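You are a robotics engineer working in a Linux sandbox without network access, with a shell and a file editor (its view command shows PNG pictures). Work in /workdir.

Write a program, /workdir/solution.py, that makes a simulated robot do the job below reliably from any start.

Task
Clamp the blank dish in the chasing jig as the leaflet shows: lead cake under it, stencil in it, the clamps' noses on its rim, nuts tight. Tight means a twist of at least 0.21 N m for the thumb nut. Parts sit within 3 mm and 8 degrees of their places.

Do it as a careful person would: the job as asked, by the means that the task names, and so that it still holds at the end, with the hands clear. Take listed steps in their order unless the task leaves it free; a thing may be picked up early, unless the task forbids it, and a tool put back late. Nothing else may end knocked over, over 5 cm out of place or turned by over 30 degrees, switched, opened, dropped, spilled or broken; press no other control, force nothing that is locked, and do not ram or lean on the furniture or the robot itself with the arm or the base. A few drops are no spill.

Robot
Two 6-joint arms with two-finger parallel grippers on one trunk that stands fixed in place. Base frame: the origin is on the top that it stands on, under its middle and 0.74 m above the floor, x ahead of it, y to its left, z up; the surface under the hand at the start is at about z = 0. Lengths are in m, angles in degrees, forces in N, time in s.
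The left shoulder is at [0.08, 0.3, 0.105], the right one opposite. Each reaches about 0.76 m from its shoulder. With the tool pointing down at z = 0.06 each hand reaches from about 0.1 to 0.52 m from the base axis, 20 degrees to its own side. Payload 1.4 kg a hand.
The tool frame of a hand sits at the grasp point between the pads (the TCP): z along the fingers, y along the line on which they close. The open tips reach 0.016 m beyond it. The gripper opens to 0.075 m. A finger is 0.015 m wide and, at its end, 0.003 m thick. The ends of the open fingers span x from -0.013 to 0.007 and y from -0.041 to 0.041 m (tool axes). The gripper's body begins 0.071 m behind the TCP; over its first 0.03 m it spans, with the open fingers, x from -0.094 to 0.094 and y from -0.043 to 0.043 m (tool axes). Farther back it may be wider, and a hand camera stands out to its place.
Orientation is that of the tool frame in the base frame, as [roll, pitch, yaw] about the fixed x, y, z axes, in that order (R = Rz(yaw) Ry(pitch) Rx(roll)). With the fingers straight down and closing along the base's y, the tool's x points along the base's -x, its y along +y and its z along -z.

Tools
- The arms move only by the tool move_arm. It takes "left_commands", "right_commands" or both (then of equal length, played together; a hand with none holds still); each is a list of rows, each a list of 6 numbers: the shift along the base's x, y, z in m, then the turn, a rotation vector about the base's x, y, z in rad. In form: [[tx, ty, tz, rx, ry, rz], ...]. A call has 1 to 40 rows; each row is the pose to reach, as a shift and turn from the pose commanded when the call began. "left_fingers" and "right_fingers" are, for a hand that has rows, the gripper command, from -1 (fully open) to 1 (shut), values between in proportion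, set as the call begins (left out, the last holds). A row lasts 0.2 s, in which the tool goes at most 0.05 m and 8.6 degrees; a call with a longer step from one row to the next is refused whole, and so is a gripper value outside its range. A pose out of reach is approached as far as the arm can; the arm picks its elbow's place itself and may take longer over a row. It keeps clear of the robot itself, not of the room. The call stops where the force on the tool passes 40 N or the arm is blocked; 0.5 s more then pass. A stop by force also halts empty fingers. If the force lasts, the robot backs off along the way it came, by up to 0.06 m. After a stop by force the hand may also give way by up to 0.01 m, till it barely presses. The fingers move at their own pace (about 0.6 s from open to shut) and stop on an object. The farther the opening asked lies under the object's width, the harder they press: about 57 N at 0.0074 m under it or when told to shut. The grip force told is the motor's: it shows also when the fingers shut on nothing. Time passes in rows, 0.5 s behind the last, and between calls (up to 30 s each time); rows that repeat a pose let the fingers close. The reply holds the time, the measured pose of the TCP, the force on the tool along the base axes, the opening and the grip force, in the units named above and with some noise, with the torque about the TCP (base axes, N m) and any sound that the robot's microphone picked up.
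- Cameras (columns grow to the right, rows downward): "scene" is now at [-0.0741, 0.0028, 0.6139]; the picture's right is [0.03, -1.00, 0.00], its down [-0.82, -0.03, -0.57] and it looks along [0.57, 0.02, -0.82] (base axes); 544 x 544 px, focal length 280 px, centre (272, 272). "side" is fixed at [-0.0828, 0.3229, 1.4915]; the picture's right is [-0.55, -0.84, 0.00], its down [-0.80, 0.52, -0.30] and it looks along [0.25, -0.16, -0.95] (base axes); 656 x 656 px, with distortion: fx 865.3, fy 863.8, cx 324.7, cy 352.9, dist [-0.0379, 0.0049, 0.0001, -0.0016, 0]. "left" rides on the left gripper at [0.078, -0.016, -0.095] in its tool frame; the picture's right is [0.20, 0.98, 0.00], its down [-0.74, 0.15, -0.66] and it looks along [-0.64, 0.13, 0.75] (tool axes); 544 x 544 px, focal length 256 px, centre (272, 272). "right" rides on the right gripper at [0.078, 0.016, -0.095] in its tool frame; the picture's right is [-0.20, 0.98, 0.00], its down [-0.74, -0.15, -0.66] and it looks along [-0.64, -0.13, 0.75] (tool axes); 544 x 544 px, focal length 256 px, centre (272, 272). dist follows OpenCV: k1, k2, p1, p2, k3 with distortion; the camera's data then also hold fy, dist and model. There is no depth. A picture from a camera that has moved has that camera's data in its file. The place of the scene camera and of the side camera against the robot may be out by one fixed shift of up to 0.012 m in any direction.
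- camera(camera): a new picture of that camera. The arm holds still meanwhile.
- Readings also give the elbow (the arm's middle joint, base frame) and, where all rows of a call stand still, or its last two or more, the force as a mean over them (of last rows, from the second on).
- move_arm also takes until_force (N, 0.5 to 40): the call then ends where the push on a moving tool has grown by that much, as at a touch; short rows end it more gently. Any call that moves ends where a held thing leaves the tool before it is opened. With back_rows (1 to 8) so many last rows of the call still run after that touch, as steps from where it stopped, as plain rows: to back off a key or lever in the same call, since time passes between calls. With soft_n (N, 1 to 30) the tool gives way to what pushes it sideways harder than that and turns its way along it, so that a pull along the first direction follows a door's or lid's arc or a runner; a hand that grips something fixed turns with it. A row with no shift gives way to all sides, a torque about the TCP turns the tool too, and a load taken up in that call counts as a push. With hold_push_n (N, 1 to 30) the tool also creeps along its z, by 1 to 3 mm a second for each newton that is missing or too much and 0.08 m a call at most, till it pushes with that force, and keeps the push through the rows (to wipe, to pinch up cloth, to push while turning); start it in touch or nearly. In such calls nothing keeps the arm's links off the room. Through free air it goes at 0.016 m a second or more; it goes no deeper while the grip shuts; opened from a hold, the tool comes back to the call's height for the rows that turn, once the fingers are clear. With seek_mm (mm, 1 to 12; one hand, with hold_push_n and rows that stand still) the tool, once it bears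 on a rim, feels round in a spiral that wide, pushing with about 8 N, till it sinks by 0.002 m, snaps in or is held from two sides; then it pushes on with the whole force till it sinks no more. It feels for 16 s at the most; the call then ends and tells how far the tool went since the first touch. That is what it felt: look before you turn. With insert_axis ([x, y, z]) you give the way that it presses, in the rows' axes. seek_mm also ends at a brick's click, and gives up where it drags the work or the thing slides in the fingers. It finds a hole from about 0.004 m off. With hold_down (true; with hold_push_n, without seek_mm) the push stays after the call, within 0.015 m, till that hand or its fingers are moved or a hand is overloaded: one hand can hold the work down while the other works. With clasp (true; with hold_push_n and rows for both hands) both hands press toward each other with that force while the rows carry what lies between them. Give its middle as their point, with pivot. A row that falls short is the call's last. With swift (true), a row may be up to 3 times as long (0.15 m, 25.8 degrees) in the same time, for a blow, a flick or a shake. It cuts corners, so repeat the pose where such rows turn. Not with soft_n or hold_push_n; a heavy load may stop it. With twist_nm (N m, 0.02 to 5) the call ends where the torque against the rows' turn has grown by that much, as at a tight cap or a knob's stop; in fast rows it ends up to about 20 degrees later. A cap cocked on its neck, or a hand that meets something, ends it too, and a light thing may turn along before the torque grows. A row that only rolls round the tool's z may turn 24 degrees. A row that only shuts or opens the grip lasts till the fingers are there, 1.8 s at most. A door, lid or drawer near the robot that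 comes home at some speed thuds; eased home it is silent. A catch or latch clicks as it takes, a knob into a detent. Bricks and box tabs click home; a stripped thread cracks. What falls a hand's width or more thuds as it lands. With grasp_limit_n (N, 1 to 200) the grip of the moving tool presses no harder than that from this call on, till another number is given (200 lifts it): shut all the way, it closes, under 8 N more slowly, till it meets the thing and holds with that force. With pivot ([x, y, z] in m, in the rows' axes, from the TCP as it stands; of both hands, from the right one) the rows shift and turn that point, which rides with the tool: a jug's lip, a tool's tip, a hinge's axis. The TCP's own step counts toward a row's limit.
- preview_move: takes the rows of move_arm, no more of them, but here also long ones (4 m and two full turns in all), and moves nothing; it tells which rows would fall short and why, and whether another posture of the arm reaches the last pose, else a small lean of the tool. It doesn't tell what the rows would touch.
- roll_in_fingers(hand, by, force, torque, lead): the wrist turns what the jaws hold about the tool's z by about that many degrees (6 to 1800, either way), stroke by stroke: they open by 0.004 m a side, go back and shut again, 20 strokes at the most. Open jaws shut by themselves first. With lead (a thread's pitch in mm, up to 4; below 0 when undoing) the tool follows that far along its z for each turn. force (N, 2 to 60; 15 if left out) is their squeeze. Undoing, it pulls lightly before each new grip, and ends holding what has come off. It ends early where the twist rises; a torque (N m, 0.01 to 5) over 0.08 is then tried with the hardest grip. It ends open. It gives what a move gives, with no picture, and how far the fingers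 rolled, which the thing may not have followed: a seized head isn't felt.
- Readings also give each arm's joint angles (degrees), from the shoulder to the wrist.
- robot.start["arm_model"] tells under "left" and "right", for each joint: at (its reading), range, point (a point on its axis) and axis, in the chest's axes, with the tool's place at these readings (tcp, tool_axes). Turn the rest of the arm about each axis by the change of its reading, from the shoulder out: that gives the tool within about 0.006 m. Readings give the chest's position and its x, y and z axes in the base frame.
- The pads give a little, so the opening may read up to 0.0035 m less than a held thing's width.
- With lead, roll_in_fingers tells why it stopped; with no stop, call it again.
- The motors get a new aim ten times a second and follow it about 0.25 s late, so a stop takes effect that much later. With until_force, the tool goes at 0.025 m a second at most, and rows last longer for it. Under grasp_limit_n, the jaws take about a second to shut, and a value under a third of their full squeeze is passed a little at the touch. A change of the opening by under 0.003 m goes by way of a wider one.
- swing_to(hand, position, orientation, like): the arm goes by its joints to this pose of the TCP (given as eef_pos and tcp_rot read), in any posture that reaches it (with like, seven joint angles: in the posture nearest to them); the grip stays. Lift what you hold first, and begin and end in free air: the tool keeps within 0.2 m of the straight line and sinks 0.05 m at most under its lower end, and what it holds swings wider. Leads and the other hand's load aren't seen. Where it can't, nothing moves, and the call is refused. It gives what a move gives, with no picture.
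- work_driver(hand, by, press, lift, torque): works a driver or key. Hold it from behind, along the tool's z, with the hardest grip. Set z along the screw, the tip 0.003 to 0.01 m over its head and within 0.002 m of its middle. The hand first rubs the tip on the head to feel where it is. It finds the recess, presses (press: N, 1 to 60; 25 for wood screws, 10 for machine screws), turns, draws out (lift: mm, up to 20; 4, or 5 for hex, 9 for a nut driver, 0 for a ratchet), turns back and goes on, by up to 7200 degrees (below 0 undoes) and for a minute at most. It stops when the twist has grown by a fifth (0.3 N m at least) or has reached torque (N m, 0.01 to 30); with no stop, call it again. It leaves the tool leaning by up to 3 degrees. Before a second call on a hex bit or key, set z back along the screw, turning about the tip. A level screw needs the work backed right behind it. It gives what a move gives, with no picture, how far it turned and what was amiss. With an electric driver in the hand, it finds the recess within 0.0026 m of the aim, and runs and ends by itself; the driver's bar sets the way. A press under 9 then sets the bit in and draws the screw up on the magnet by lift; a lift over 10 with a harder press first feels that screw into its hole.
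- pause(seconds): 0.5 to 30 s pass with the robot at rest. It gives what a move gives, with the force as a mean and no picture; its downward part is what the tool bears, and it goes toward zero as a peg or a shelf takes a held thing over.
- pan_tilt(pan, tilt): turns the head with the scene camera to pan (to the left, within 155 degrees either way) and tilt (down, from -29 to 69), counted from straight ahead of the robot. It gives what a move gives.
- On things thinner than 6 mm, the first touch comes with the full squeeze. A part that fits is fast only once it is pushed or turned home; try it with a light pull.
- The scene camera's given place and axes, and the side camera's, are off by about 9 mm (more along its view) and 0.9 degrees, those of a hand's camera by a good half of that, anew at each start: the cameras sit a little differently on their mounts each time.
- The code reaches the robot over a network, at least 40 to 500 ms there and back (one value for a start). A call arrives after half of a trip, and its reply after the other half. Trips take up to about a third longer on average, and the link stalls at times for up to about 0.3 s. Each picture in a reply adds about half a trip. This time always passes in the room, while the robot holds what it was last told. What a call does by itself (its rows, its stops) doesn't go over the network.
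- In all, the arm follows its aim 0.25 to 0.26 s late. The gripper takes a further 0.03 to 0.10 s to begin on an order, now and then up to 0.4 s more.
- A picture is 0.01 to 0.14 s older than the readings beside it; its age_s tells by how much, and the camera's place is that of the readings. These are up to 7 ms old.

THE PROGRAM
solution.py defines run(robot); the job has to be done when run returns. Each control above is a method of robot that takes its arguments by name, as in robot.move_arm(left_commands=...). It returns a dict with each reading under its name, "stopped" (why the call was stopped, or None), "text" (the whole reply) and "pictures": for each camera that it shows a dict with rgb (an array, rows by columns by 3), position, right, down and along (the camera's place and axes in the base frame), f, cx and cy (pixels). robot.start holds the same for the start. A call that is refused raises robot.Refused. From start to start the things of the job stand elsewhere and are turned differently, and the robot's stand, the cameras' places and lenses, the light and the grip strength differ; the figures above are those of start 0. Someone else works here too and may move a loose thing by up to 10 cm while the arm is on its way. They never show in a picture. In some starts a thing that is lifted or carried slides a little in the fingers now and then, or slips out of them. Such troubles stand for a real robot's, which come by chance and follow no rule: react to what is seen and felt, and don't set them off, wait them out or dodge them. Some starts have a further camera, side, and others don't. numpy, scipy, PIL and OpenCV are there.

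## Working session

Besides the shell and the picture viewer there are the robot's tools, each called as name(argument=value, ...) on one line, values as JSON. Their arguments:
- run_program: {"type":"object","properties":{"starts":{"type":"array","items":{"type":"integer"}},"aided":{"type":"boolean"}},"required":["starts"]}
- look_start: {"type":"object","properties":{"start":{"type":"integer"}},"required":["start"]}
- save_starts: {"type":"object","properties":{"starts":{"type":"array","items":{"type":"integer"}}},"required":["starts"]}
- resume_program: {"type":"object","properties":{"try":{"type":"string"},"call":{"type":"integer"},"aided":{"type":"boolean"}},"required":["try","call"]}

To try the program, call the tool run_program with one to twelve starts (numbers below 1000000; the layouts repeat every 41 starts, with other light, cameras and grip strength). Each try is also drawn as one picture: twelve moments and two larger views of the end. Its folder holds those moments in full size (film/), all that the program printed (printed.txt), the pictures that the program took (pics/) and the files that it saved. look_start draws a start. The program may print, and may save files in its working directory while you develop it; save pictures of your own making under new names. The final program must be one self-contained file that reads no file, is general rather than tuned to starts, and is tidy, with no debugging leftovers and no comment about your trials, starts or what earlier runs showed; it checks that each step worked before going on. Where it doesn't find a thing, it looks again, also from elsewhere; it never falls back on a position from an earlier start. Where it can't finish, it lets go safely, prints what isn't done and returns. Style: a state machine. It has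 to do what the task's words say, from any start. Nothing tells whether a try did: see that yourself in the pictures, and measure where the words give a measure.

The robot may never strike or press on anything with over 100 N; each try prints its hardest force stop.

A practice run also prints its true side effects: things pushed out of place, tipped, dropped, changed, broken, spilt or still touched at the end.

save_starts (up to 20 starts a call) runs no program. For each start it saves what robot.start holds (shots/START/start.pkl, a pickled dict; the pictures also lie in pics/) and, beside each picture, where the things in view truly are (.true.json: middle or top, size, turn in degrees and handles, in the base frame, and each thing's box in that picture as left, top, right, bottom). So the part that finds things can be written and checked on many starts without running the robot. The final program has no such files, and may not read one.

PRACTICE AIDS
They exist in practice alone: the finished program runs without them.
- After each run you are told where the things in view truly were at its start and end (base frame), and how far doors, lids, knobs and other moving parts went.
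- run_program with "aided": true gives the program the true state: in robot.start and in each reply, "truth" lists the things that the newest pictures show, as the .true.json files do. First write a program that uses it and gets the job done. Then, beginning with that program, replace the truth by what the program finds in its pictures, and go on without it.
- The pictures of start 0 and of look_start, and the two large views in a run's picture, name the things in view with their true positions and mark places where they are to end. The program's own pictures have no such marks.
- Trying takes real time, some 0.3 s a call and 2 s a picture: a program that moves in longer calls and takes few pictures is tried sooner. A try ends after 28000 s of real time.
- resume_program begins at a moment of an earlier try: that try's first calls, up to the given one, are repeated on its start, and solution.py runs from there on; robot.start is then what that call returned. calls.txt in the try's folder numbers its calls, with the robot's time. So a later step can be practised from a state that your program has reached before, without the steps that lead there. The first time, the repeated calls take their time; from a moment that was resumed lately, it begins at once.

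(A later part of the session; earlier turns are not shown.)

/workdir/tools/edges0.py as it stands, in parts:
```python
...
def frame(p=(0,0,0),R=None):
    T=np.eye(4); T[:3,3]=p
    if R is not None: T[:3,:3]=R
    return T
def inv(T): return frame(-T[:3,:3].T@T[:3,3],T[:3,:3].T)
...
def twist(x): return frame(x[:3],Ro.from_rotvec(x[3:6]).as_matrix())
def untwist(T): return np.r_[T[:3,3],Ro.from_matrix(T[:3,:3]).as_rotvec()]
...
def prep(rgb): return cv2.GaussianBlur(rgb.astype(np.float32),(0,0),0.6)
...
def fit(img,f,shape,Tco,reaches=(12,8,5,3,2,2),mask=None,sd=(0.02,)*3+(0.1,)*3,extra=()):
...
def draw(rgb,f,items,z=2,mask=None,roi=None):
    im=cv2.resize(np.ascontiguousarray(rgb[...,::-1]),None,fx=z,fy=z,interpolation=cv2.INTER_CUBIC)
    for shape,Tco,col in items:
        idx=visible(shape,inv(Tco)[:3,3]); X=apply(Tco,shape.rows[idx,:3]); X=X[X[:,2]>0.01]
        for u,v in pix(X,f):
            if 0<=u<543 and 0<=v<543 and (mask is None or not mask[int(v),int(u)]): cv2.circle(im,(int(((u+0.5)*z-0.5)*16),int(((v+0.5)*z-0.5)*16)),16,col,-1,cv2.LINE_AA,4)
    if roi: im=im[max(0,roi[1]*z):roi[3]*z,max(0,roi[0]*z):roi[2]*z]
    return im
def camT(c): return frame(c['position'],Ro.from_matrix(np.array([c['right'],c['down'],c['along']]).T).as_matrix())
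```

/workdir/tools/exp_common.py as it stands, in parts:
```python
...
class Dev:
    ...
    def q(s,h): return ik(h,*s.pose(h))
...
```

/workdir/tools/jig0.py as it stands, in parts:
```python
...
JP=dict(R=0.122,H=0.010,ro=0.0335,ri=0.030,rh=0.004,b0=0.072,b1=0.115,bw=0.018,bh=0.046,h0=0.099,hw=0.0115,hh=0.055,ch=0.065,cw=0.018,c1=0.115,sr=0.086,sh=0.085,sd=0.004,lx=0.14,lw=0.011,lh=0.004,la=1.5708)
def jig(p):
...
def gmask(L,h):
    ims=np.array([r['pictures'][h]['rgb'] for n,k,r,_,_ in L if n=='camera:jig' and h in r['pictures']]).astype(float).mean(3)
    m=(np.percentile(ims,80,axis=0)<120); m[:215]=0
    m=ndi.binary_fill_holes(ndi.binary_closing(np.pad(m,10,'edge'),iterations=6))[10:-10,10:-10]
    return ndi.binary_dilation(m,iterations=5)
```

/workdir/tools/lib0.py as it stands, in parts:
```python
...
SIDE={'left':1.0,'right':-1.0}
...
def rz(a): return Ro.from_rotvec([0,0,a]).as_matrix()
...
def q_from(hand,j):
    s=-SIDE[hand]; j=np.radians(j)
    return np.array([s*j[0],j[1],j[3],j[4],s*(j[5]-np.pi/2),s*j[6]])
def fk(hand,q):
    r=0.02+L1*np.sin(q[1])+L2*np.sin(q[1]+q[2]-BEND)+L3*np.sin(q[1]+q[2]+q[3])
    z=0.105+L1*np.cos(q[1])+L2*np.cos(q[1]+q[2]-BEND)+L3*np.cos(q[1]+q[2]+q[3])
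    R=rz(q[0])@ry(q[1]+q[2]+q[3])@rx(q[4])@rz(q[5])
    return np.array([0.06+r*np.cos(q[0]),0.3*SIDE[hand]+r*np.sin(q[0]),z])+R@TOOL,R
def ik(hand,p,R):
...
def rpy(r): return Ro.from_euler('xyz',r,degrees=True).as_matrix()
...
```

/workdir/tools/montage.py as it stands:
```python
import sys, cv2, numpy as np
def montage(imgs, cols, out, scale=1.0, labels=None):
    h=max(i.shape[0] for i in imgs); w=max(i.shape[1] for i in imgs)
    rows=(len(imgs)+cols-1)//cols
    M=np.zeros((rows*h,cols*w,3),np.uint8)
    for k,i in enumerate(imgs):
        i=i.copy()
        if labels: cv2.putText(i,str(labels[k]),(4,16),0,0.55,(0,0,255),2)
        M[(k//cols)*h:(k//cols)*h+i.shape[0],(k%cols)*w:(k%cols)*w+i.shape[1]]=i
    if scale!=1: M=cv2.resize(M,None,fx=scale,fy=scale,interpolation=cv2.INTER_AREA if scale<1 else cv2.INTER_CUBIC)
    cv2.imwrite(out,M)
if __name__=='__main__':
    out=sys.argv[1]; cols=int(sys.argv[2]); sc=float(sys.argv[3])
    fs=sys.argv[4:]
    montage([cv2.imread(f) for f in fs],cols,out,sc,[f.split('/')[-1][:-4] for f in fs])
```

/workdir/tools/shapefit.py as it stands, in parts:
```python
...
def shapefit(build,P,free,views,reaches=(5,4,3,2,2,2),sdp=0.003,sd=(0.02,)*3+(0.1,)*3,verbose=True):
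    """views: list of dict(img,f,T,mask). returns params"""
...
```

View /workdir/v/a.png

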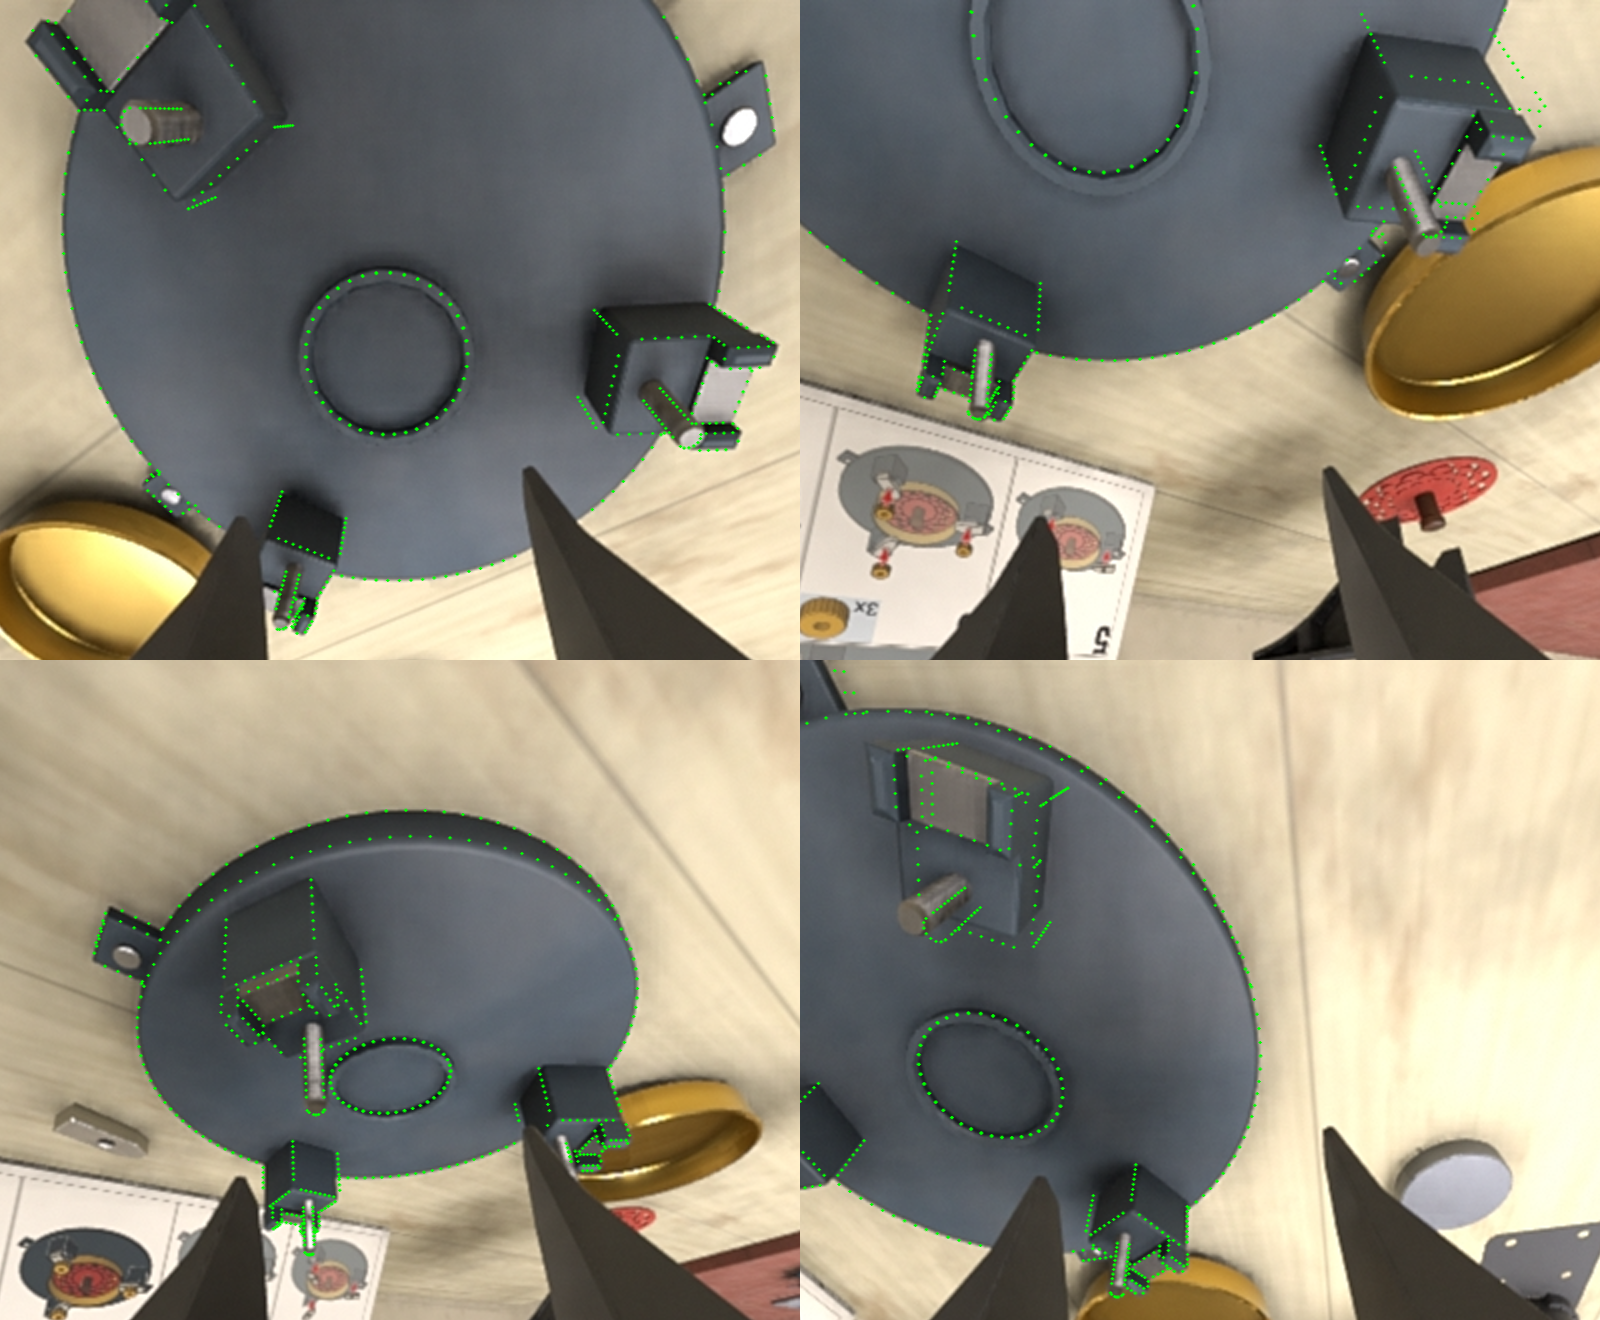

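```bash
cd /workdir; cat > tools/t3.py <<'E'
from jig0 import *
from shapefit import *
from montage import montage
from scipy.optimize import least_squares
np.set_printoptions(precision=2,suppress=True,linewidth=200)
L=pickle.load(open('runs/005_start0/log.pkl','rb'))
P,V=pickle.load(open('v/jigfit.pkl','rb')); M={h:gmask(L,h) for h in SIDE}
for v in V:
    c=L[v['i']][2]['pictures'][v['h']]; v['img']=prep(c['rgb']); v['mask']=M[v['h']]; last=L[v['i']][4]; h=v['h']
    Tt=frame(last[h+'_eef_pos'],rpy(last[h+'_tcp_rot'])); v['qm']=ik(h,Tt[:3,3],Tt[:3,:3]); v['Ttc']=inv(Tt)@camT(c)
Ttc={h:twist(np.mean([untwist(v['Ttc']) for v in V if v['h']==h],0)) for h in SIDE}
for h in SIDE: print(h,untwist(Ttc[h]).round(5).tolist(),np.std([untwist(v['Ttc']) for v in V if v['h']==h],0)*1e3)
def pred(x,v):
    o=3+12*(v['h']=='left'); h=v['h']
    return inv(frame(*fk(h,v['qm']+x[o:o+6]))@Ttc[h]@twist(x[o+6:o+12]))@frame([x[0],x[1],0],rz(x[2]))
def cal(VV):
    def res(x):
        r=[untwist(inv(pred(x,v))@v['T'])/([0.002]*3+[0.01]*3) for v in VV]
        return np.r_[np.concatenate(r),x[3:]/(([0.05]*6+[0.004]*3+[0.008]*3)*2)]
    return least_squares(res,np.r_[0.333,0.025,np.zeros(25)],loss='soft_l1').x
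P.update(H=0.016,ri=0.030,ro=0.034,rh=0.005,b0=0.078,bh=0.052)
free=[k for k in JP if k not in('R','la')]; P['la']=np.pi/2
for rnd in range(3):
    good=[v for v in V if v['q']>np.percentile([u['q'] for u in V],35)]
    x=cal(good); print(x[:3]*1e3,np.degrees(x[3:9]),x[9:15]*1e3,np.degrees(x[15:21]),x[21:]*1e3)
    S=jig(P)
    for v in V:
        c=[fit(v['img'],v['f'],S,T0,(8,6,4,3,2),v['mask'],sd=(0.003,)*3+(0.015,)*3) for T0 in (pred(x,v),v['T'])]
        v['T'],v['q'],_=max(c,key=lambda a:a[1])
    good=[v for v in V if v['n']=='camera:jig' and v['q']>np.percentile([u['q'] for u in V],25)]
    P=shapefit(jig,P,free,good,(4,3,3,3,2,2,2),verbose=False); print({k:round(float(P[k])*1e3,1) for k in free})
    print([(v['i'],round(v['q'],2)) for v in V])
S=jig(P)
for v in V: v['T'],v['q'],_=fit(v['img'],v['f'],S,v['T'],(4,3,2,2),v['mask'])
pickle.dump((P,[{k:x for k,x in v.items() if k not in('img','mask')} for v in V]),open('v/jigfit2.pkl','wb'))
ims=[draw(L[v['i']][2]['pictures'][v['h']]['rgb'],v['f'],[(S,v['T'],(0,255,0))],2,v['mask'],(80,0,480,330)) for v in V if v['i'] in (5,9,19,21)]
montage(ims,2,'v/a.png')
E
time python3 tools/t3.py
```

```text
left [0.07738, -0.01723, -0.09505, -0.59984, -0.48867, 1.30448] [0.89 1.   0.5  2.16 3.11 4.11]
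right [0.07767, 0.01611, -0.09462, -0.51477, -0.6333, 1.69077] [0.35 0.36 0.43 1.93 2.12 2.21]
[331.49  49.67  63.08] [ 3.51  1.49 -1.69 -2.64  0.53 -0.11] [ 0.98 -0.58 -6.37 11.11 -0.49 -1.26] [ 2.18  0.45  0.1   4.54 -3.93 -0.28] [-1.89  0.67 -8.36  2.08  2.12  3.02]
{'H': 14.2, 'ro': 33.6, 'ri': 29.9, 'rh': 5.8, 'b0': 78.9, 'b1': 116.0, 'bw': 16.5, 'bh': 50.8, 'h0': 102.4, 'hw': 10.7, 'hh': 56.1, 'ch': 63.1, 'cw': 16.9, 'c1': 116.2, 'sr': 88.2, 'sh': 86.2, 'sd': 2.8, 'lx': 140.3, 'lw': 11.8, 'lh': 6.4}
[(3, 0.76), (5, 0.69), (7, 0.78), (9, 0.53), (11, 0.78), (13, 0.68), (15, 0.54), (17, 0.73), (19, 0.71), (21, 0.71), (23, 0.73), (25, 0.51), (27, 0.64), (29, 0.6), (31, 0.62), (33, 0.64), (35, 0.63), (37, 0.63), (39, 0.66), (41, 0.65), (43, 0.63), (45, 0.67), (47, 0.63), (49, 0.62), (51, 0.6), (53, 0.57), (55, 0.59), (57, 0.56), (59, 0.52), (61, 0.5), (63, 0.51), (65, 0.52), (67, 0.53), (69, 0.48), (71, 0.5), (73, 0.55), (75, 0.53), (80, 0.68), (82, 0.74), (84, 0.73), (86, 0.52), (88, 0.71), (90, 0.71), (92, 0.72), (94, 0.52), (96, 0.72), (98, 0.66), (100, 0.76), (102, 0.64), (104, 0.71), (106, 0.62), (108, 0.63), (110, 0.69), (112, 0.69), (114, 0.53), (116, 0.67)]
[331.05  49.55  52.27] [ 3.37  0.58 -0.76 -3.08  0.35  0.21] [-0.5  -3.07 -6.02  4.44  1.87  1.89] [ 2.13  0.43  0.42  4.2  -4.03  0.34] [ -1.83   1.2  -10.61   0.65   0.48   1.85]
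{'H': 13.8, 'ro': 33.5, 'ri': 29.8, 'rh': 5.6, 'b0': 78.9, 'b1': 116.0, 'bw': 16.4, 'bh': 50.5, 'h0': 102.4, 'hw': 10.7, 'hh': 55.8, 'ch': 62.9, 'cw': 16.9, 'c1': 116.2, 'sr': 88.2, 'sh': 85.9, 'sd': 2.8, 'lx': 140.2, 'lw': 11.8, 'lh': 6.2}
[(3, 0.77), (5, 0.69), (7, 0.76), (9, 0.66), (11, 0.79), (13, 0.7), (15, 0.68), (17, 0.74), (19, 0.69), (21, 0.7), (23, 0.76), (25, 0.63), (27, 0.64), (29, 0.62), (31, 0.6), (33, 0.57), (35, 0.68), (37, 0.7), (39, 0.59), (41, 0.65), (43, 0.66), (45, 0.71), (47, 0.68), (49, 0.66), (51, 0.6), (53, 0.59), (55, 0.64), (57, 0.6), (59, 0.57), (61, 0.58), (63, 0.63), (65, 0.63), (67, 0.62), (69, 0.62), (71, 0.61), (73, 0.64), (75, 0.64), (80, 0.67), (82, 0.74), (84, 0.71), (86, 0.63), (88, 0.71), (90, 0.7), (92, 0.71), (94, 0.64), (96, 0.72), (98, 0.67), (100, 0.75), (102, 0.67), (104, 0.73), (106, 0.62), (108, 0.63), (110, 0.69), (112, 0.69), (114, 0.66), (116, 0.67)]
[330.89  48.37  53.12] [ 3.34  0.81 -0.83 -2.94  0.43  0.12] [ 0.2  -0.7  -6.24 10.26  0.61  0.33] [ 2.01  0.61  0.21  4.26 -4.01  0.19] [ -1.7    1.24 -10.64   1.02   0.87   2.05]
{'H': 13.9, 'ro': 33.5, 'ri': 29.8, 'rh': 5.4, 'b0': 78.9, 'b1': 116.0, 'bw': 16.4, 'bh': 50.6, 'h0': 102.4, 'hw': 10.7, 'hh': 55.9, 'ch': 62.9, 'cw': 16.9, 'c1': 116.2, 'sr': 88.2, 'sh': 86.0, 'sd': 2.8, 'lx': 140.2, 'lw': 11.8, 'lh': 6.2}
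[(3, 0.77), (5, 0.69), (7, 0.76), (9, 0.67), (11, 0.8), (13, 0.7), (15, 0.7), (17, 0.73), (19, 0.69), (21, 0.71), (23, 0.75), (25, 0.66), (27, 0.65), (29, 0.62), (31, 0.58), (33, 0.56), (35, 0.66), (37, 0.7), (39, 0.59), (41, 0.68), (43, 0.64), (45, 0.68), (47, 0.67), (49, 0.64), (51, 0.62), (53, 0.57), (55, 0.63), (57, 0.59), (59, 0.57), (61, 0.57), (63, 0.65), (65, 0.65), (67, 0.63), (69, 0.65), (71, 0.62), (73, 0.64), (75, 0.62), (80, 0.67), (82, 0.74), (84, 0.7), (86, 0.62), (88, 0.71), (90, 0.71), (92, 0.7), (94, 0.63), (96, 0.71), (98, 0.67), (100, 0.75), (102, 0.69), (104, 0.73), (106, 0.62), (108, 0.62), (110, 0.68), (112, 0.69), (114, 0.66), (116, 0.68)]
real	0m41.231s
user	0m40.751s
sys	0m0.474s
```

View /workdir/v/a.png

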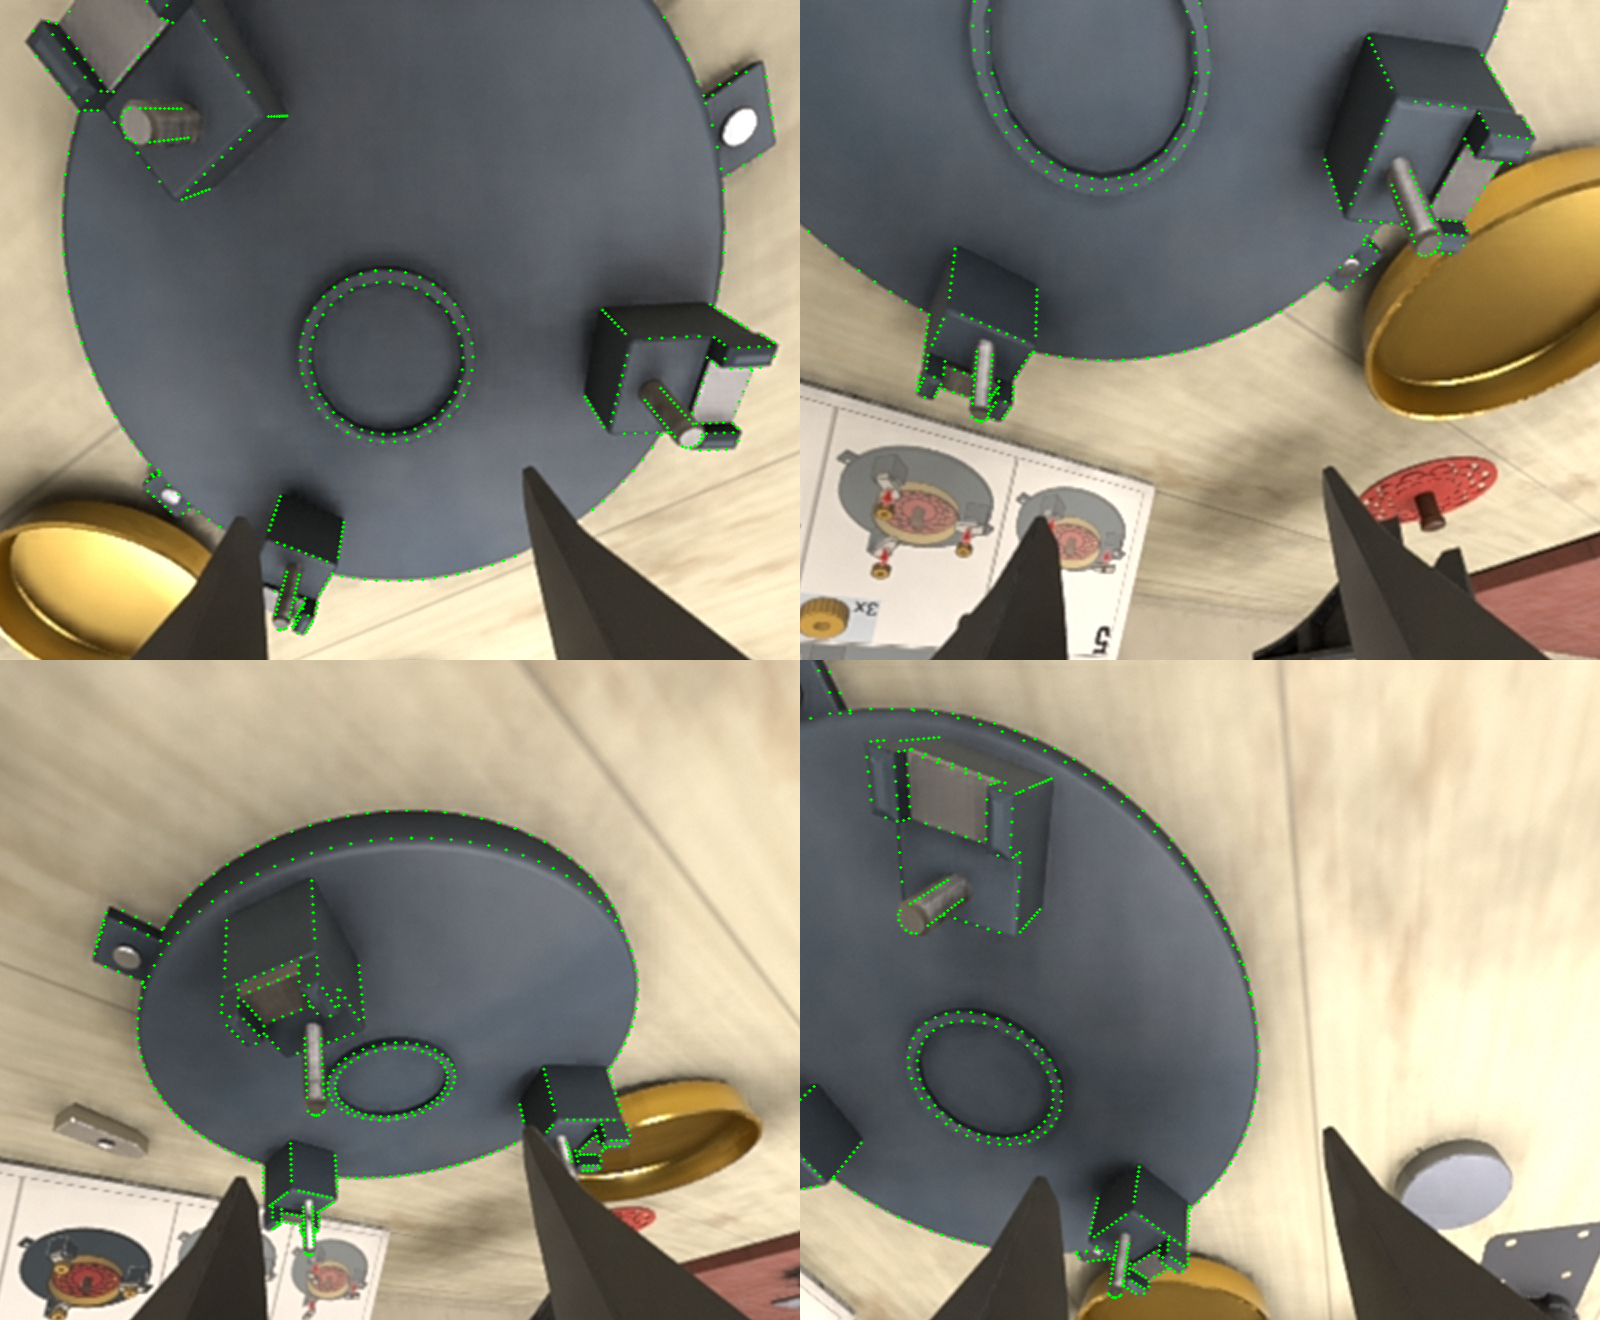

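```bash
cd /workdir; cat > tools/t4.py <<'E'
from jig0 import *
from scipy.optimize import least_squares
np.set_printoptions(precision=2,suppress=True,linewidth=200)
Ttc={}
for h in SIDE:
    a=[]
    for st in range(31):
        s=pickle.load(open(f'shots/{st}/start.pkl','rb')); a.append(untwist(inv(frame(s[h+'_eef_pos'],rpy(s[h+'_tcp_rot'])))@camT(s['pictures'][h])))
    print(h,np.mean(a,0).round(5).tolist(),np.std(a,0)*1e3); Ttc[h]=twist(np.mean(a,0))
L=pickle.load(open('runs/005_start0/log.pkl','rb'))
P,V=pickle.load(open('v/jigfit2.pkl','rb'))
def grav(h,q):
    # rough gravity torque shapes
    a=q[1]; b=q[1]+q[2]-BEND; c=q[1]+q[2]+q[3]
    R=fk(h,q)[1]
    g4=np.sin(c)*np.cos(q[4]); g3=0.252*np.sin(b)*1.6+0.09*g4; g2=0.264*np.sin(a)*2.6+g3
    return np.array([0,g2,g3,0.09*g4,-0.05*np.sin(q[4])*np.cos(c)*-1,0])
for v in V:
    h=v['h']; c=L[v['i']][2]['pictures'][h]; Tt=camT(c)@inv(Ttc[h]); v['qm']=ik(h,Tt[:3,3],Tt[:3,:3]); v['dq']=L[v['i']][3][h]-v['qm']; v['g']=grav(h,v['qm'])
def parts(x,h):
    o=4+24*(h=='left'); return x[o:o+6],x[o+6:o+12],x[o+12:o+18],x[o+18:o+24]
def pred(x,v):
    h=v['h']; off,m,kg,kb=parts(x,h)
    T=inv(frame(*fk(h,v['qm']+off+kg*v['g']+kb*np.clip(v['dq']/0.005,-1,1)))@Ttc[h]@twist(m))@frame([x[0],x[1],0],rz(x[2]))
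    T[:3,3]/=1+x[3]; return T
for name,sg,sb in (('off',1e-6,1e-6),('grav',0.1,1e-6),('grav+back',0.1,0.02)):
    def res(x):
        r=[untwist(inv(pred(x,v))@v['T'])/([0.001]*3+[0.005]*3) for v in V]
        return np.r_[np.concatenate(r),x[4:]/(([0.05]*6+[0.004]*3+[0.008]*3+[sg]*6+[sb]*6)*2)]
    x=least_squares(res,np.r_[0.333,0.025,np.zeros(50)],loss='soft_l1',x_scale='jac').x
    print(name,x[:4]*1e3)
    for h in SIDE:
        off,m,kg,kb=parts(x,h); print(' ',h,'off',np.degrees(off),'mount',m*1e3,'kg',np.degrees(kg),'kb',np.degrees(kb))
        r=np.array([untwist(inv(pred(x,v))@v['T']) for v in V if v['h']==h]); print('   rms',r[:,:3].std(0)*1e3,np.degrees(r[:,3:].std(0)))
for v in V:
    h=v['h']; off,m,kg,kb=parts(x,h); T=v['T'].copy(); T[:3,3]*=1+x[3]
    Tt=frame([x[0],x[1],0],rz(x[2]))@inv(T)@inv(Ttc[h]@twist(m)); qt=ik(h,Tt[:3,3],Tt[:3,:3])
    if v['n']=='camera:jig' or v['i']%4==1: print(v['i'],h[0],'q',np.degrees(v['qm']).round(0),'true-meas',np.degrees(qt-v['qm']),'dq',np.degrees(v['dq']).round(1))
E
time python3 tools/t4.py
```

```text
left [0.07799, -0.01637, -0.09519, -0.5998, -0.48814, 1.30365] [1.06 1.04 0.25 0.89 1.06 0.91]
right [0.07782, 0.01615, -0.09475, -0.51513, -0.63265, 1.68977] [0.34 0.3  0.24 0.95 1.28 0.97]
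off [329.43  47.31  53.65   7.63]
  left off [ 2.05  0.09  1.59  3.43 -3.85  0.2 ] mount [ -3.38   4.47 -13.38  -0.33   2.09   4.1 ] kg [-0. -0.  0.  0.  0. -0.] kb [-0. -0.  0. -0. -0. -0.]
   rms [1.12 0.96 0.81] [0.2  0.18 0.26]
  right off [ 3.43  0.45 -0.48 -2.87  0.42  0.06] mount [ 0.32 -0.68 -6.79 10.47  0.19 -0.14] kg [-0.  0.  0.  0.  0.  0.] kb [-0.  0. -0.  0.  0. -0.]
   rms [0.67 0.84 0.41] [0.16 0.37 0.53]
grav [329.06  47.15  52.95   6.01]
  left off [ 1.95  0.28  0.65  4.45 -3.85  0.14] mount [-3.45  0.81 -9.48 -2.39  1.91  3.94] kg [ 0.   -0.12 -0.68 12.22  0.7  -0.  ] kb [-0. -0.  0. -0. -0. -0.]
   rms [1.02 0.91 0.77] [0.13 0.13 0.26]
  right off [ 3.48 -0.5  -1.33 -2.74  0.46  0.12] mount [ 0.23 -2.43 -4.14  9.9   0.2  -0.06] kg [0.   0.57 2.56 3.06 0.45 0.  ] kb [-0.  0. -0.  0.  0. -0.]
   rms [0.67 0.87 0.41] [0.19 0.31 0.53]
grav+back [330.45  46.06  50.71   3.76]
  left off [ 2.07  0.37 -0.98  4.58 -3.84  0.2 ] mount [-3.43  1.   -8.65 -0.98  2.66  4.81] kg [ 0.    0.26  2.05  8.5   0.28 -0.  ] kb [-0.25 -0.12 -0.03 -0.13 -0.08 -0.06]
   rms [0.54 0.47 0.42] [0.09 0.09 0.14]
  right off [ 3.27 -0.44 -1.01 -2.87  0.39  0.02] mount [ 0.17 -2.12 -4.05  8.99  0.61  0.27] kg [-0.    0.51  2.14  4.12  0.29 -0.  ] kb [-0.1  -0.   -0.02  0.01  0.08 -0.  ]
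   rms [0.64 0.72 0.37] [0.19 0.3  0.46]
3 r q [50. 36. 52. 81. -0. -1.] true-meas [ 3.75 -0.31  0.32 -3.14  0.96  0.84] dq [ 0.1  1.  -0.5  0.2  0.5  0.5]
5 r q [  55.   33.   63.   85.   -0. -103.] true-meas [ 3.41 -0.08  0.22 -3.27  0.68  1.04] dq [ 0.4 -2.   1.   0.2  0.2 -0.8]
7 r q [ 44.  33.  63.  85.  -0. 103.] true-meas [ 3.7   0.28 -0.82 -2.43  0.61  0.87] dq [-0.4 -2.   0.8 -0.   0.2  0.7]
9 r q [49. 33. 55. 68. -0.  1.] true-meas [ 3.45 -0.13  0.1  -2.88  0.86  0.41] dq [ 0.5  0.3 -1.1 -0.5  0.5 -0.6]
11 r q [49. 30. 51. 80. -0.  0.] true-meas [ 3.72 -0.11 -0.04 -2.87  1.06  0.8 ] dq [ 0.4 -1.2 -0.9  0.7  0.5 -0.2]
13 r q [57. 33. 56. 70. -1. -2.] true-meas [ 3.58 -0.09  0.16 -2.97  1.12  0.58] dq [ 0.2  0.3  1.2 -1.1 -0.2 -0.7]
15 r q [42. 34. 57. 70.  0.  2.] true-meas [ 3.55 -0.05 -0.28 -2.66  0.92  0.48] dq [ 0.2 -0.6  0.5 -0.5  0.4  0.7]
17 r q [50. 27. 72. 82.  0.  1.] true-meas [ 3.69 -0.24  0.16 -3.19  1.12  1.16] dq [ 0.2 -1.8  0.8  0.7 -0.5 -0.5]
19 r q [ 49.  -2. 107.  51.  -0.   0.] true-meas [ 3.86 -0.48  0.08 -2.65  1.22  0.89] dq [ 0.4 -0.9  0.6 -0.5  0.4 -0.4]
21 r q [ 62.  29.  67.  84.   0. -27.] true-meas [ 3.71 -0.02  0.19 -3.24  1.14  1.38] dq [ 0.3  1.2 -1.5  0.9 -0.2 -0.7]
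23 r q [37. 30. 65. 85.  0. 27.] true-meas [ 3.7  -0.46  0.19 -3.13  0.87  0.87] dq [-0.1 -0.3  0.6  0.  -0.5  0.7]
25 r q [50. 33. 61. 61. -0.  1.] true-meas [ 3.3  -0.25  0.28 -2.95  0.67  0.19] dq [ 0.1  1.  -0.2 -1.4  0.2 -0.9]
27 r q [50. 33. 64. 47. -0.  1.] true-meas [ 3.4  -0.2   0.27 -2.96  0.89  0.25] dq [ 0.1  0.5  0.9 -1.1  0.2 -0.7]
29 r q [50. 33. 64. 47. -0.  1.] true-meas [ 3.42 -0.27  0.41 -3.03  1.02  0.24] dq [ 0.4  0.9  0.5 -1.1  0.5 -0.3]
33 r q [51. 34. 64. 46.  1.  1.] true-meas [ 3.4  -0.27  0.47 -3.1   0.99  0.12] dq [ 0.3  1.3 -0.5 -1.1  0.5  0.4]
37 r q [52. 35. 64. 45.  2.  2.] true-meas [ 2.9  -0.17  0.04 -2.52 -0.27 -0.41] dq [ 0.4  1.3 -0.9 -1.1  0.8  0.7]
41 r q [52. 35. 63. 45.  3.  2.] true-meas [ 2.69 -0.47  0.58 -2.94 -1.24 -0.79] dq [-0.   0.7 -0.3 -0.9 -0.   0. ]
45 r q [52. 35. 63. 45.  2.  2.] true-meas [ 2.96 -0.19  0.1  -2.65 -0.89 -0.56] dq [-0.3 -0.2  0.6 -0.1 -0.5 -0.6]
49 r q [51. 35. 64. 45.  1.  1.] true-meas [ 3.28 -0.02 -0.15 -2.48 -0.09 -0.26] dq [-0.4 -1.2  0.7  0.8 -0.6 -0.8]
53 r q [50. 35. 65. 46.  0. -0.] true-meas [ 3.38  0.45 -0.8  -2.1   0.3  -0.07] dq [-0.2 -2.   0.8  0.8 -0.5 -0.3]
57 r q [49. 34. 66. 47. -1. -1.] true-meas [ 3.16  0.46 -0.73 -2.26 -0.15 -0.25] dq [-0.4 -1.9  0.6  0.8 -0.6 -0.6]
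61 r q [48. 33. 67. 48. -2. -2.] true-meas [ 3.32  0.79 -1.34 -1.86  0.22 -0.11] dq [-0.3 -1.7  0.5  0.7 -0.7 -0.6]
65 r q [47. 32. 68. 48. -2. -2.] true-meas [ 3.28  0.15 -0.35 -2.46  0.29 -0.17] dq [ 0.1 -1.1 -0.1  0.5 -0.1 -0.2]
69 r q [48. 32. 68. 48. -2. -2.] true-meas [ 3.08  0.1  -0.27 -2.45  0.22 -0.29] dq [ 0.6 -0.1 -1.  -0.3  0.7  0.7]
73 r q [49. 32. 67. 47. -2. -1.] true-meas [ 3.3  -0.21  0.31 -2.94  0.72  0.  ] dq [ 0.5  0.8 -1.3 -0.7  1.   0.7]
80 l q [-46.  27.  65.  77.   1.   0.] true-meas [ 1.76  0.5  -0.24  4.87 -3.87  0.14] dq [ 0.3  0.2  0.5 -0.1 -0.6 -0.5]
82 l q [-44.  31.  63.  82.  -2. -37.] true-meas [ 1.79  0.49 -0.23  4.65 -3.75  0.2 ] dq [ 0.5  0.9 -0.5  0.5 -0.6 -0.4]
84 l q [-40.  31.  65.  84.  -1. -73.] true-meas [ 1.83  0.41  0.11  4.3  -3.98  0.15] dq [ 0.4 -1.3  1.2  0.6  0.7 -0.6]
86 l q [ -40.   25.   74.   83.   -1. -103.] true-meas [ 1.79  0.69 -0.21  4.75 -3.91  0.1 ] dq [ 0.5 -2.   1.4 -1.2  0.6 -0.7]
88 l q [-46.  29.  66.  84.  -1.  -1.] true-meas [ 2.1   0.61 -0.47  4.7  -4.07 -0.11] dq [-0.2  1.3 -1.2  1.   0.5  0.7]
90 l q [-49.  31.  63.  83.   2.  36.] true-meas [ 2.23  0.71 -0.52  5.05 -3.94  0.13] dq [-0.1  1.1 -0.8 -0.8  0.7  0.9]
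92 l q [-52.  31.  66.  84.   1.  73.] true-meas [ 2.18  0.68 -0.11  4.37 -3.73  0.07] dq [-0.1 -1.5  0.9  0.5 -0.8  0.9]
94 l q [-52.  25.  74.  82.   1. 103.] true-meas [ 2.11  0.61  0.07  4.47 -3.72  0.05] dq [ 0.  -1.6  0.8 -0.9 -0.6  0.8]
96 l q [-47.  30.  65.  84.   1.   1.] true-meas [ 1.73  0.62 -0.44  4.62 -3.89  0.07] dq [ 0.5  0.4  0.   0.7 -0.6 -0.6]
98 l q [-46.  27.  66.  64.   0.   0.] true-meas [ 1.87  0.6  -0.03  4.93 -3.62  0.53] dq [ 0.3 -2.1  1.7 -1.4 -0.1 -0.4]
100 l q [-46.  21.  64.  76.   0.   0.] true-meas [ 1.74  0.15  0.48  4.62 -3.84  0.24] dq [ 0.4 -0.8 -1.1  1.2 -0.2 -0.4]
102 l q [-38.  24.  69.  66.   0.  -1.] true-meas [ 1.88  0.41 -0.24  5.03 -3.76  0.32] dq [ 0.2  1.   0.8 -1.4 -0.7 -0.6]
104 l q [-54.  25.  70.  65.   0.   1.] true-meas [ 1.88  0.51 -0.04  4.97 -4.04  0.21] dq [ 0.2  0.3  0.2 -0.7  0.4  0.8]
106 l q [-47.  19.  82.  79.   1.   0.] true-meas [ 1.77  0.66 -0.17  4.39 -3.84  0.06] dq [ 0.7 -1.4  0.6  0.9 -0.6 -0.3]
108 l q [-47.  -9. 112.  53.  -0.  -0.] true-meas [ 1.59  0.21  0.45  4.61 -3.99  0.12] dq [ 0.7 -1.1  1.3 -1.2  0.3  0.3]
110 l q [-33.  22.  76.  81.   0. -26.] true-meas [ 1.86  0.54 -0.41  4.6  -3.7   0.09] dq [ 0.5  0.6 -0.4  0.4 -0.4 -0.6]
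112 l q [-59.  23.  75.  81.   1.  26.] true-meas [ 2.09  0.74 -0.25  4.58 -3.95 -0.12] dq [-0.3 -0.5  1.4 -0.1 -0.6  0.5]
114 l q [-46.  25.  73.  57.  -0.   1.] true-meas [ 1.97  0.6  -0.35  5.18 -3.73  0.57] dq [ 0.2  0.7  0.3 -1.9  0.  -0.7]
116 l q [-46.  25.  76.  43.  -0.   1.] true-meas [ 1.92  0.42  0.09  4.9  -3.96  0.43] dq [ 0.1  0.4  1.1 -1.1  0.2 -0.7]
real	0m28.275s
user	0m32.856s
sys	0m0.307s
```

```bash
cd /workdir; cat > tools/t5.py <<'E'
from jig0 import *
np.set_printoptions(precision=2,suppress=True,linewidth=200)
for st in range(12):
    s=pickle.load(open(f'shots/{st}/start.pkl','rb'))
    print(st,[ (untwist(inv(frame(s[h+'_eef_pos'],rpy(s[h+'_tcp_rot'])))@camT(s['pictures'][h]))*1e3).round(1).tolist() for h in SIDE])
L=pickle.load(open('runs/005_start0/log.pkl','rb'))
for i,(n,k,r,qc,last) in enumerate(L):
    if n=='camera:jig' and i>60:
        h=k['camera']; print(i,untwist(inv(frame(last[h+'_eef_pos'],rpy(last[h+'_tcp_rot'])))@camT(r['pictures'][h]))*1e3, np.degrees(q_from(h,last[h+'_joint angles'])-ik(h,np.array(last[h+'_eef_pos']),rpy(last[h+'_tcp_rot']))), last['right_eef_pos'],last['right_tcp_rot'])
E
python3 tools/t5.py
```

```text
0 [[78.3, -17.6, -95.3, -599.6, -487.4, 1304.9], [77.5, 16.4, -94.8, -514.9, -631.4, 1690.8]]
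1 [[79.0, -16.9, -95.2, -599.5, -488.0, 1303.5], [77.5, 16.0, -94.5, -515.2, -631.4, 1689.6]]
2 [[76.9, -16.2, -95.1, -600.7, -488.8, 1303.7], [78.1, 16.2, -95.0, -514.5, -632.2, 1691.0]]
3 [[78.6, -17.2, -95.1, -598.3, -487.2, 1303.1], [78.5, 16.3, -94.2, -514.5, -633.3, 1690.0]]
4 [[77.3, -15.0, -95.1, -598.7, -486.7, 1303.6], [77.9, 15.9, -94.9, -514.2, -632.2, 1689.3]]
5 [[78.9, -16.4, -94.9, -598.8, -487.8, 1303.1], [77.4, 16.3, -94.9, -515.2, -632.2, 1688.6]]
6 [[79.0, -14.5, -95.3, -599.4, -488.1, 1303.9], [78.0, 15.8, -95.1, -514.1, -632.2, 1690.0]]
7 [[78.5, -14.8, -95.7, -600.3, -489.6, 1303.7], [77.7, 15.6, -94.9, -516.5, -634.0, 1689.3]]
8 [[76.9, -15.4, -95.4, -599.1, -487.2, 1303.6], [77.9, 16.0, -94.8, -513.8, -631.1, 1690.0]]
9 [[78.5, -17.6, -95.3, -599.6, -488.0, 1303.6], [77.8, 16.4, -94.6, -515.2, -632.5, 1690.6]]
10 [[75.9, -16.2, -95.4, -599.3, -487.6, 1302.6], [78.4, 16.4, -94.7, -516.1, -632.6, 1688.4]]
11 [[76.7, -15.4, -95.1, -600.9, -489.0, 1306.6], [78.2, 16.1, -94.8, -515.4, -633.9, 1691.7]]
80 [  78.    -17.43  -95.36 -597.61 -486.08 1305.48] [ 0.02 -0.04  0.19 -0.06 -0.01  0.03] [0.255, -0.4496, 0.1594] [179.5, 10.4, 130.9]
82 [  78.3   -18.44  -95.31 -602.85 -485.48 1298.22] [-0.03  0.01 -0.    0.01 -0.04  0.02] [0.2549, -0.4495, 0.1593] [179.5, 10.4, 130.9]
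84 [  79.02  -17.73  -95.22 -600.41 -486.54 1300.15] [ 0.03 -0.01 -0.01 -0.06 -0.03  0.02] [0.2547, -0.4495, 0.1593] [179.5, 10.4, 130.9]
86 [  79.27  -17.02  -95.34 -599.75 -486.41 1299.44] [-0.01  0.04  0.02 -0.03  0.01  0.02] [0.2546, -0.4495, 0.1592] [179.5, 10.4, 130.8]
88 [  77.6   -16.71  -95.2  -598.24 -490.4  1310.86] [ 0.03 -0.02 -0.02  0.04  0.02  0.03] [0.2544, -0.4495, 0.1592] [179.5, 10.3, 130.8]
90 [  76.69  -16.49  -95.23 -596.86 -490.11 1309.63] [ 0.01  0.01 -0.05  0.05 -0.02 -0.02] [0.2543, -0.4495, 0.1591] [179.5, 10.3, 130.8]
92 [  76.53  -15.24  -95.3  -598.04 -490.06 1310.03] [-0.03 -0.05  0.01 -0.01  0.05 -0.03] [0.2541, -0.4495, 0.1591] [179.6, 10.3, 130.8]
94 [  76.61  -14.36  -95.43 -597.25 -491.26 1311.51] [ 0.02 -0.03  0.03  0.02 -0.07 -0.01] [0.2541, -0.4495, 0.159] [179.6, 10.3, 130.8]
96 [  77.17  -18.26  -95.25 -600.36 -485.51 1298.04] [-0.02 -0.04  0.09 -0.05 -0.02 -0.02] [0.2539, -0.4494, 0.159] [179.6, 10.3, 130.8]
98 [  76.93  -17.39  -94.28 -601.44 -491.83 1304.17] [-0.02 -0.03  0.15 -0.12 -0.    0.02] [0.2539, -0.4494, 0.159] [179.6, 10.3, 130.8]
100 [  77.63  -17.93  -95.57 -597.03 -485.9  1306.18] [-0.06 -0.05 -0.05  0.    0.01 -0.03] [0.2538, -0.4494, 0.1589] [179.6, 10.3, 130.7]
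102 [  77.23  -17.8   -94.97 -601.4  -490.31 1303.64] [-0.05 -0.06  0.06  0.   -0.   -0.03] [0.2538, -0.4493, 0.1588] [179.6, 10.3, 130.7]
104 [  77.26  -17.57  -94.59 -600.05 -488.63 1305.14] [-0.03 -0.03  0.18 -0.05 -0.12 -0.05] [0.2537, -0.4493, 0.1588] [179.6, 10.3, 130.7]
106 [  77.25  -17.64  -95.19 -599.6  -486.05 1302.67] [ 0.04  0.06 -0.04 -0.03 -0.    0.04] [0.2536, -0.4493, 0.1588] [179.6, 10.3, 130.7]
108 [  76.31  -17.3   -94.39 -602.75 -494.25 1302.61] [ 0.05 -0.03  0.04 -0.01  0.06  0.04] [0.2535, -0.4493, 0.1588] [179.6, 10.3, 130.7]
110 [  78.81  -17.95  -95.92 -598.73 -481.99 1302.58] [0.02 0.05 0.03 0.07 0.02 0.02] [0.2535, -0.4493, 0.1588] [179.6, 10.3, 130.7]
112 [  76.54  -16.53  -95.13 -597.7  -489.1  1309.59] [ 0.   -0.   -0.01  0.01 -0.06 -0.09] [0.2534, -0.4493, 0.1588] [179.6, 10.2, 130.7]
114 [  76.34  -18.2   -94.53 -603.35 -491.18 1301.99] [-0.04 -0.   -0.03  0.03 -0.02 -0.05] [0.2533, -0.4492, 0.1588] [179.6, 10.2, 130.7]
116 [  76.67  -17.32  -93.8  -603.47 -493.55 1303.21] [ 0.03 -0.09  0.15 -0.06  0.   -0.01] [0.2533, -0.4492, 0.1588] [179.6, 10.2, 130.7]
```

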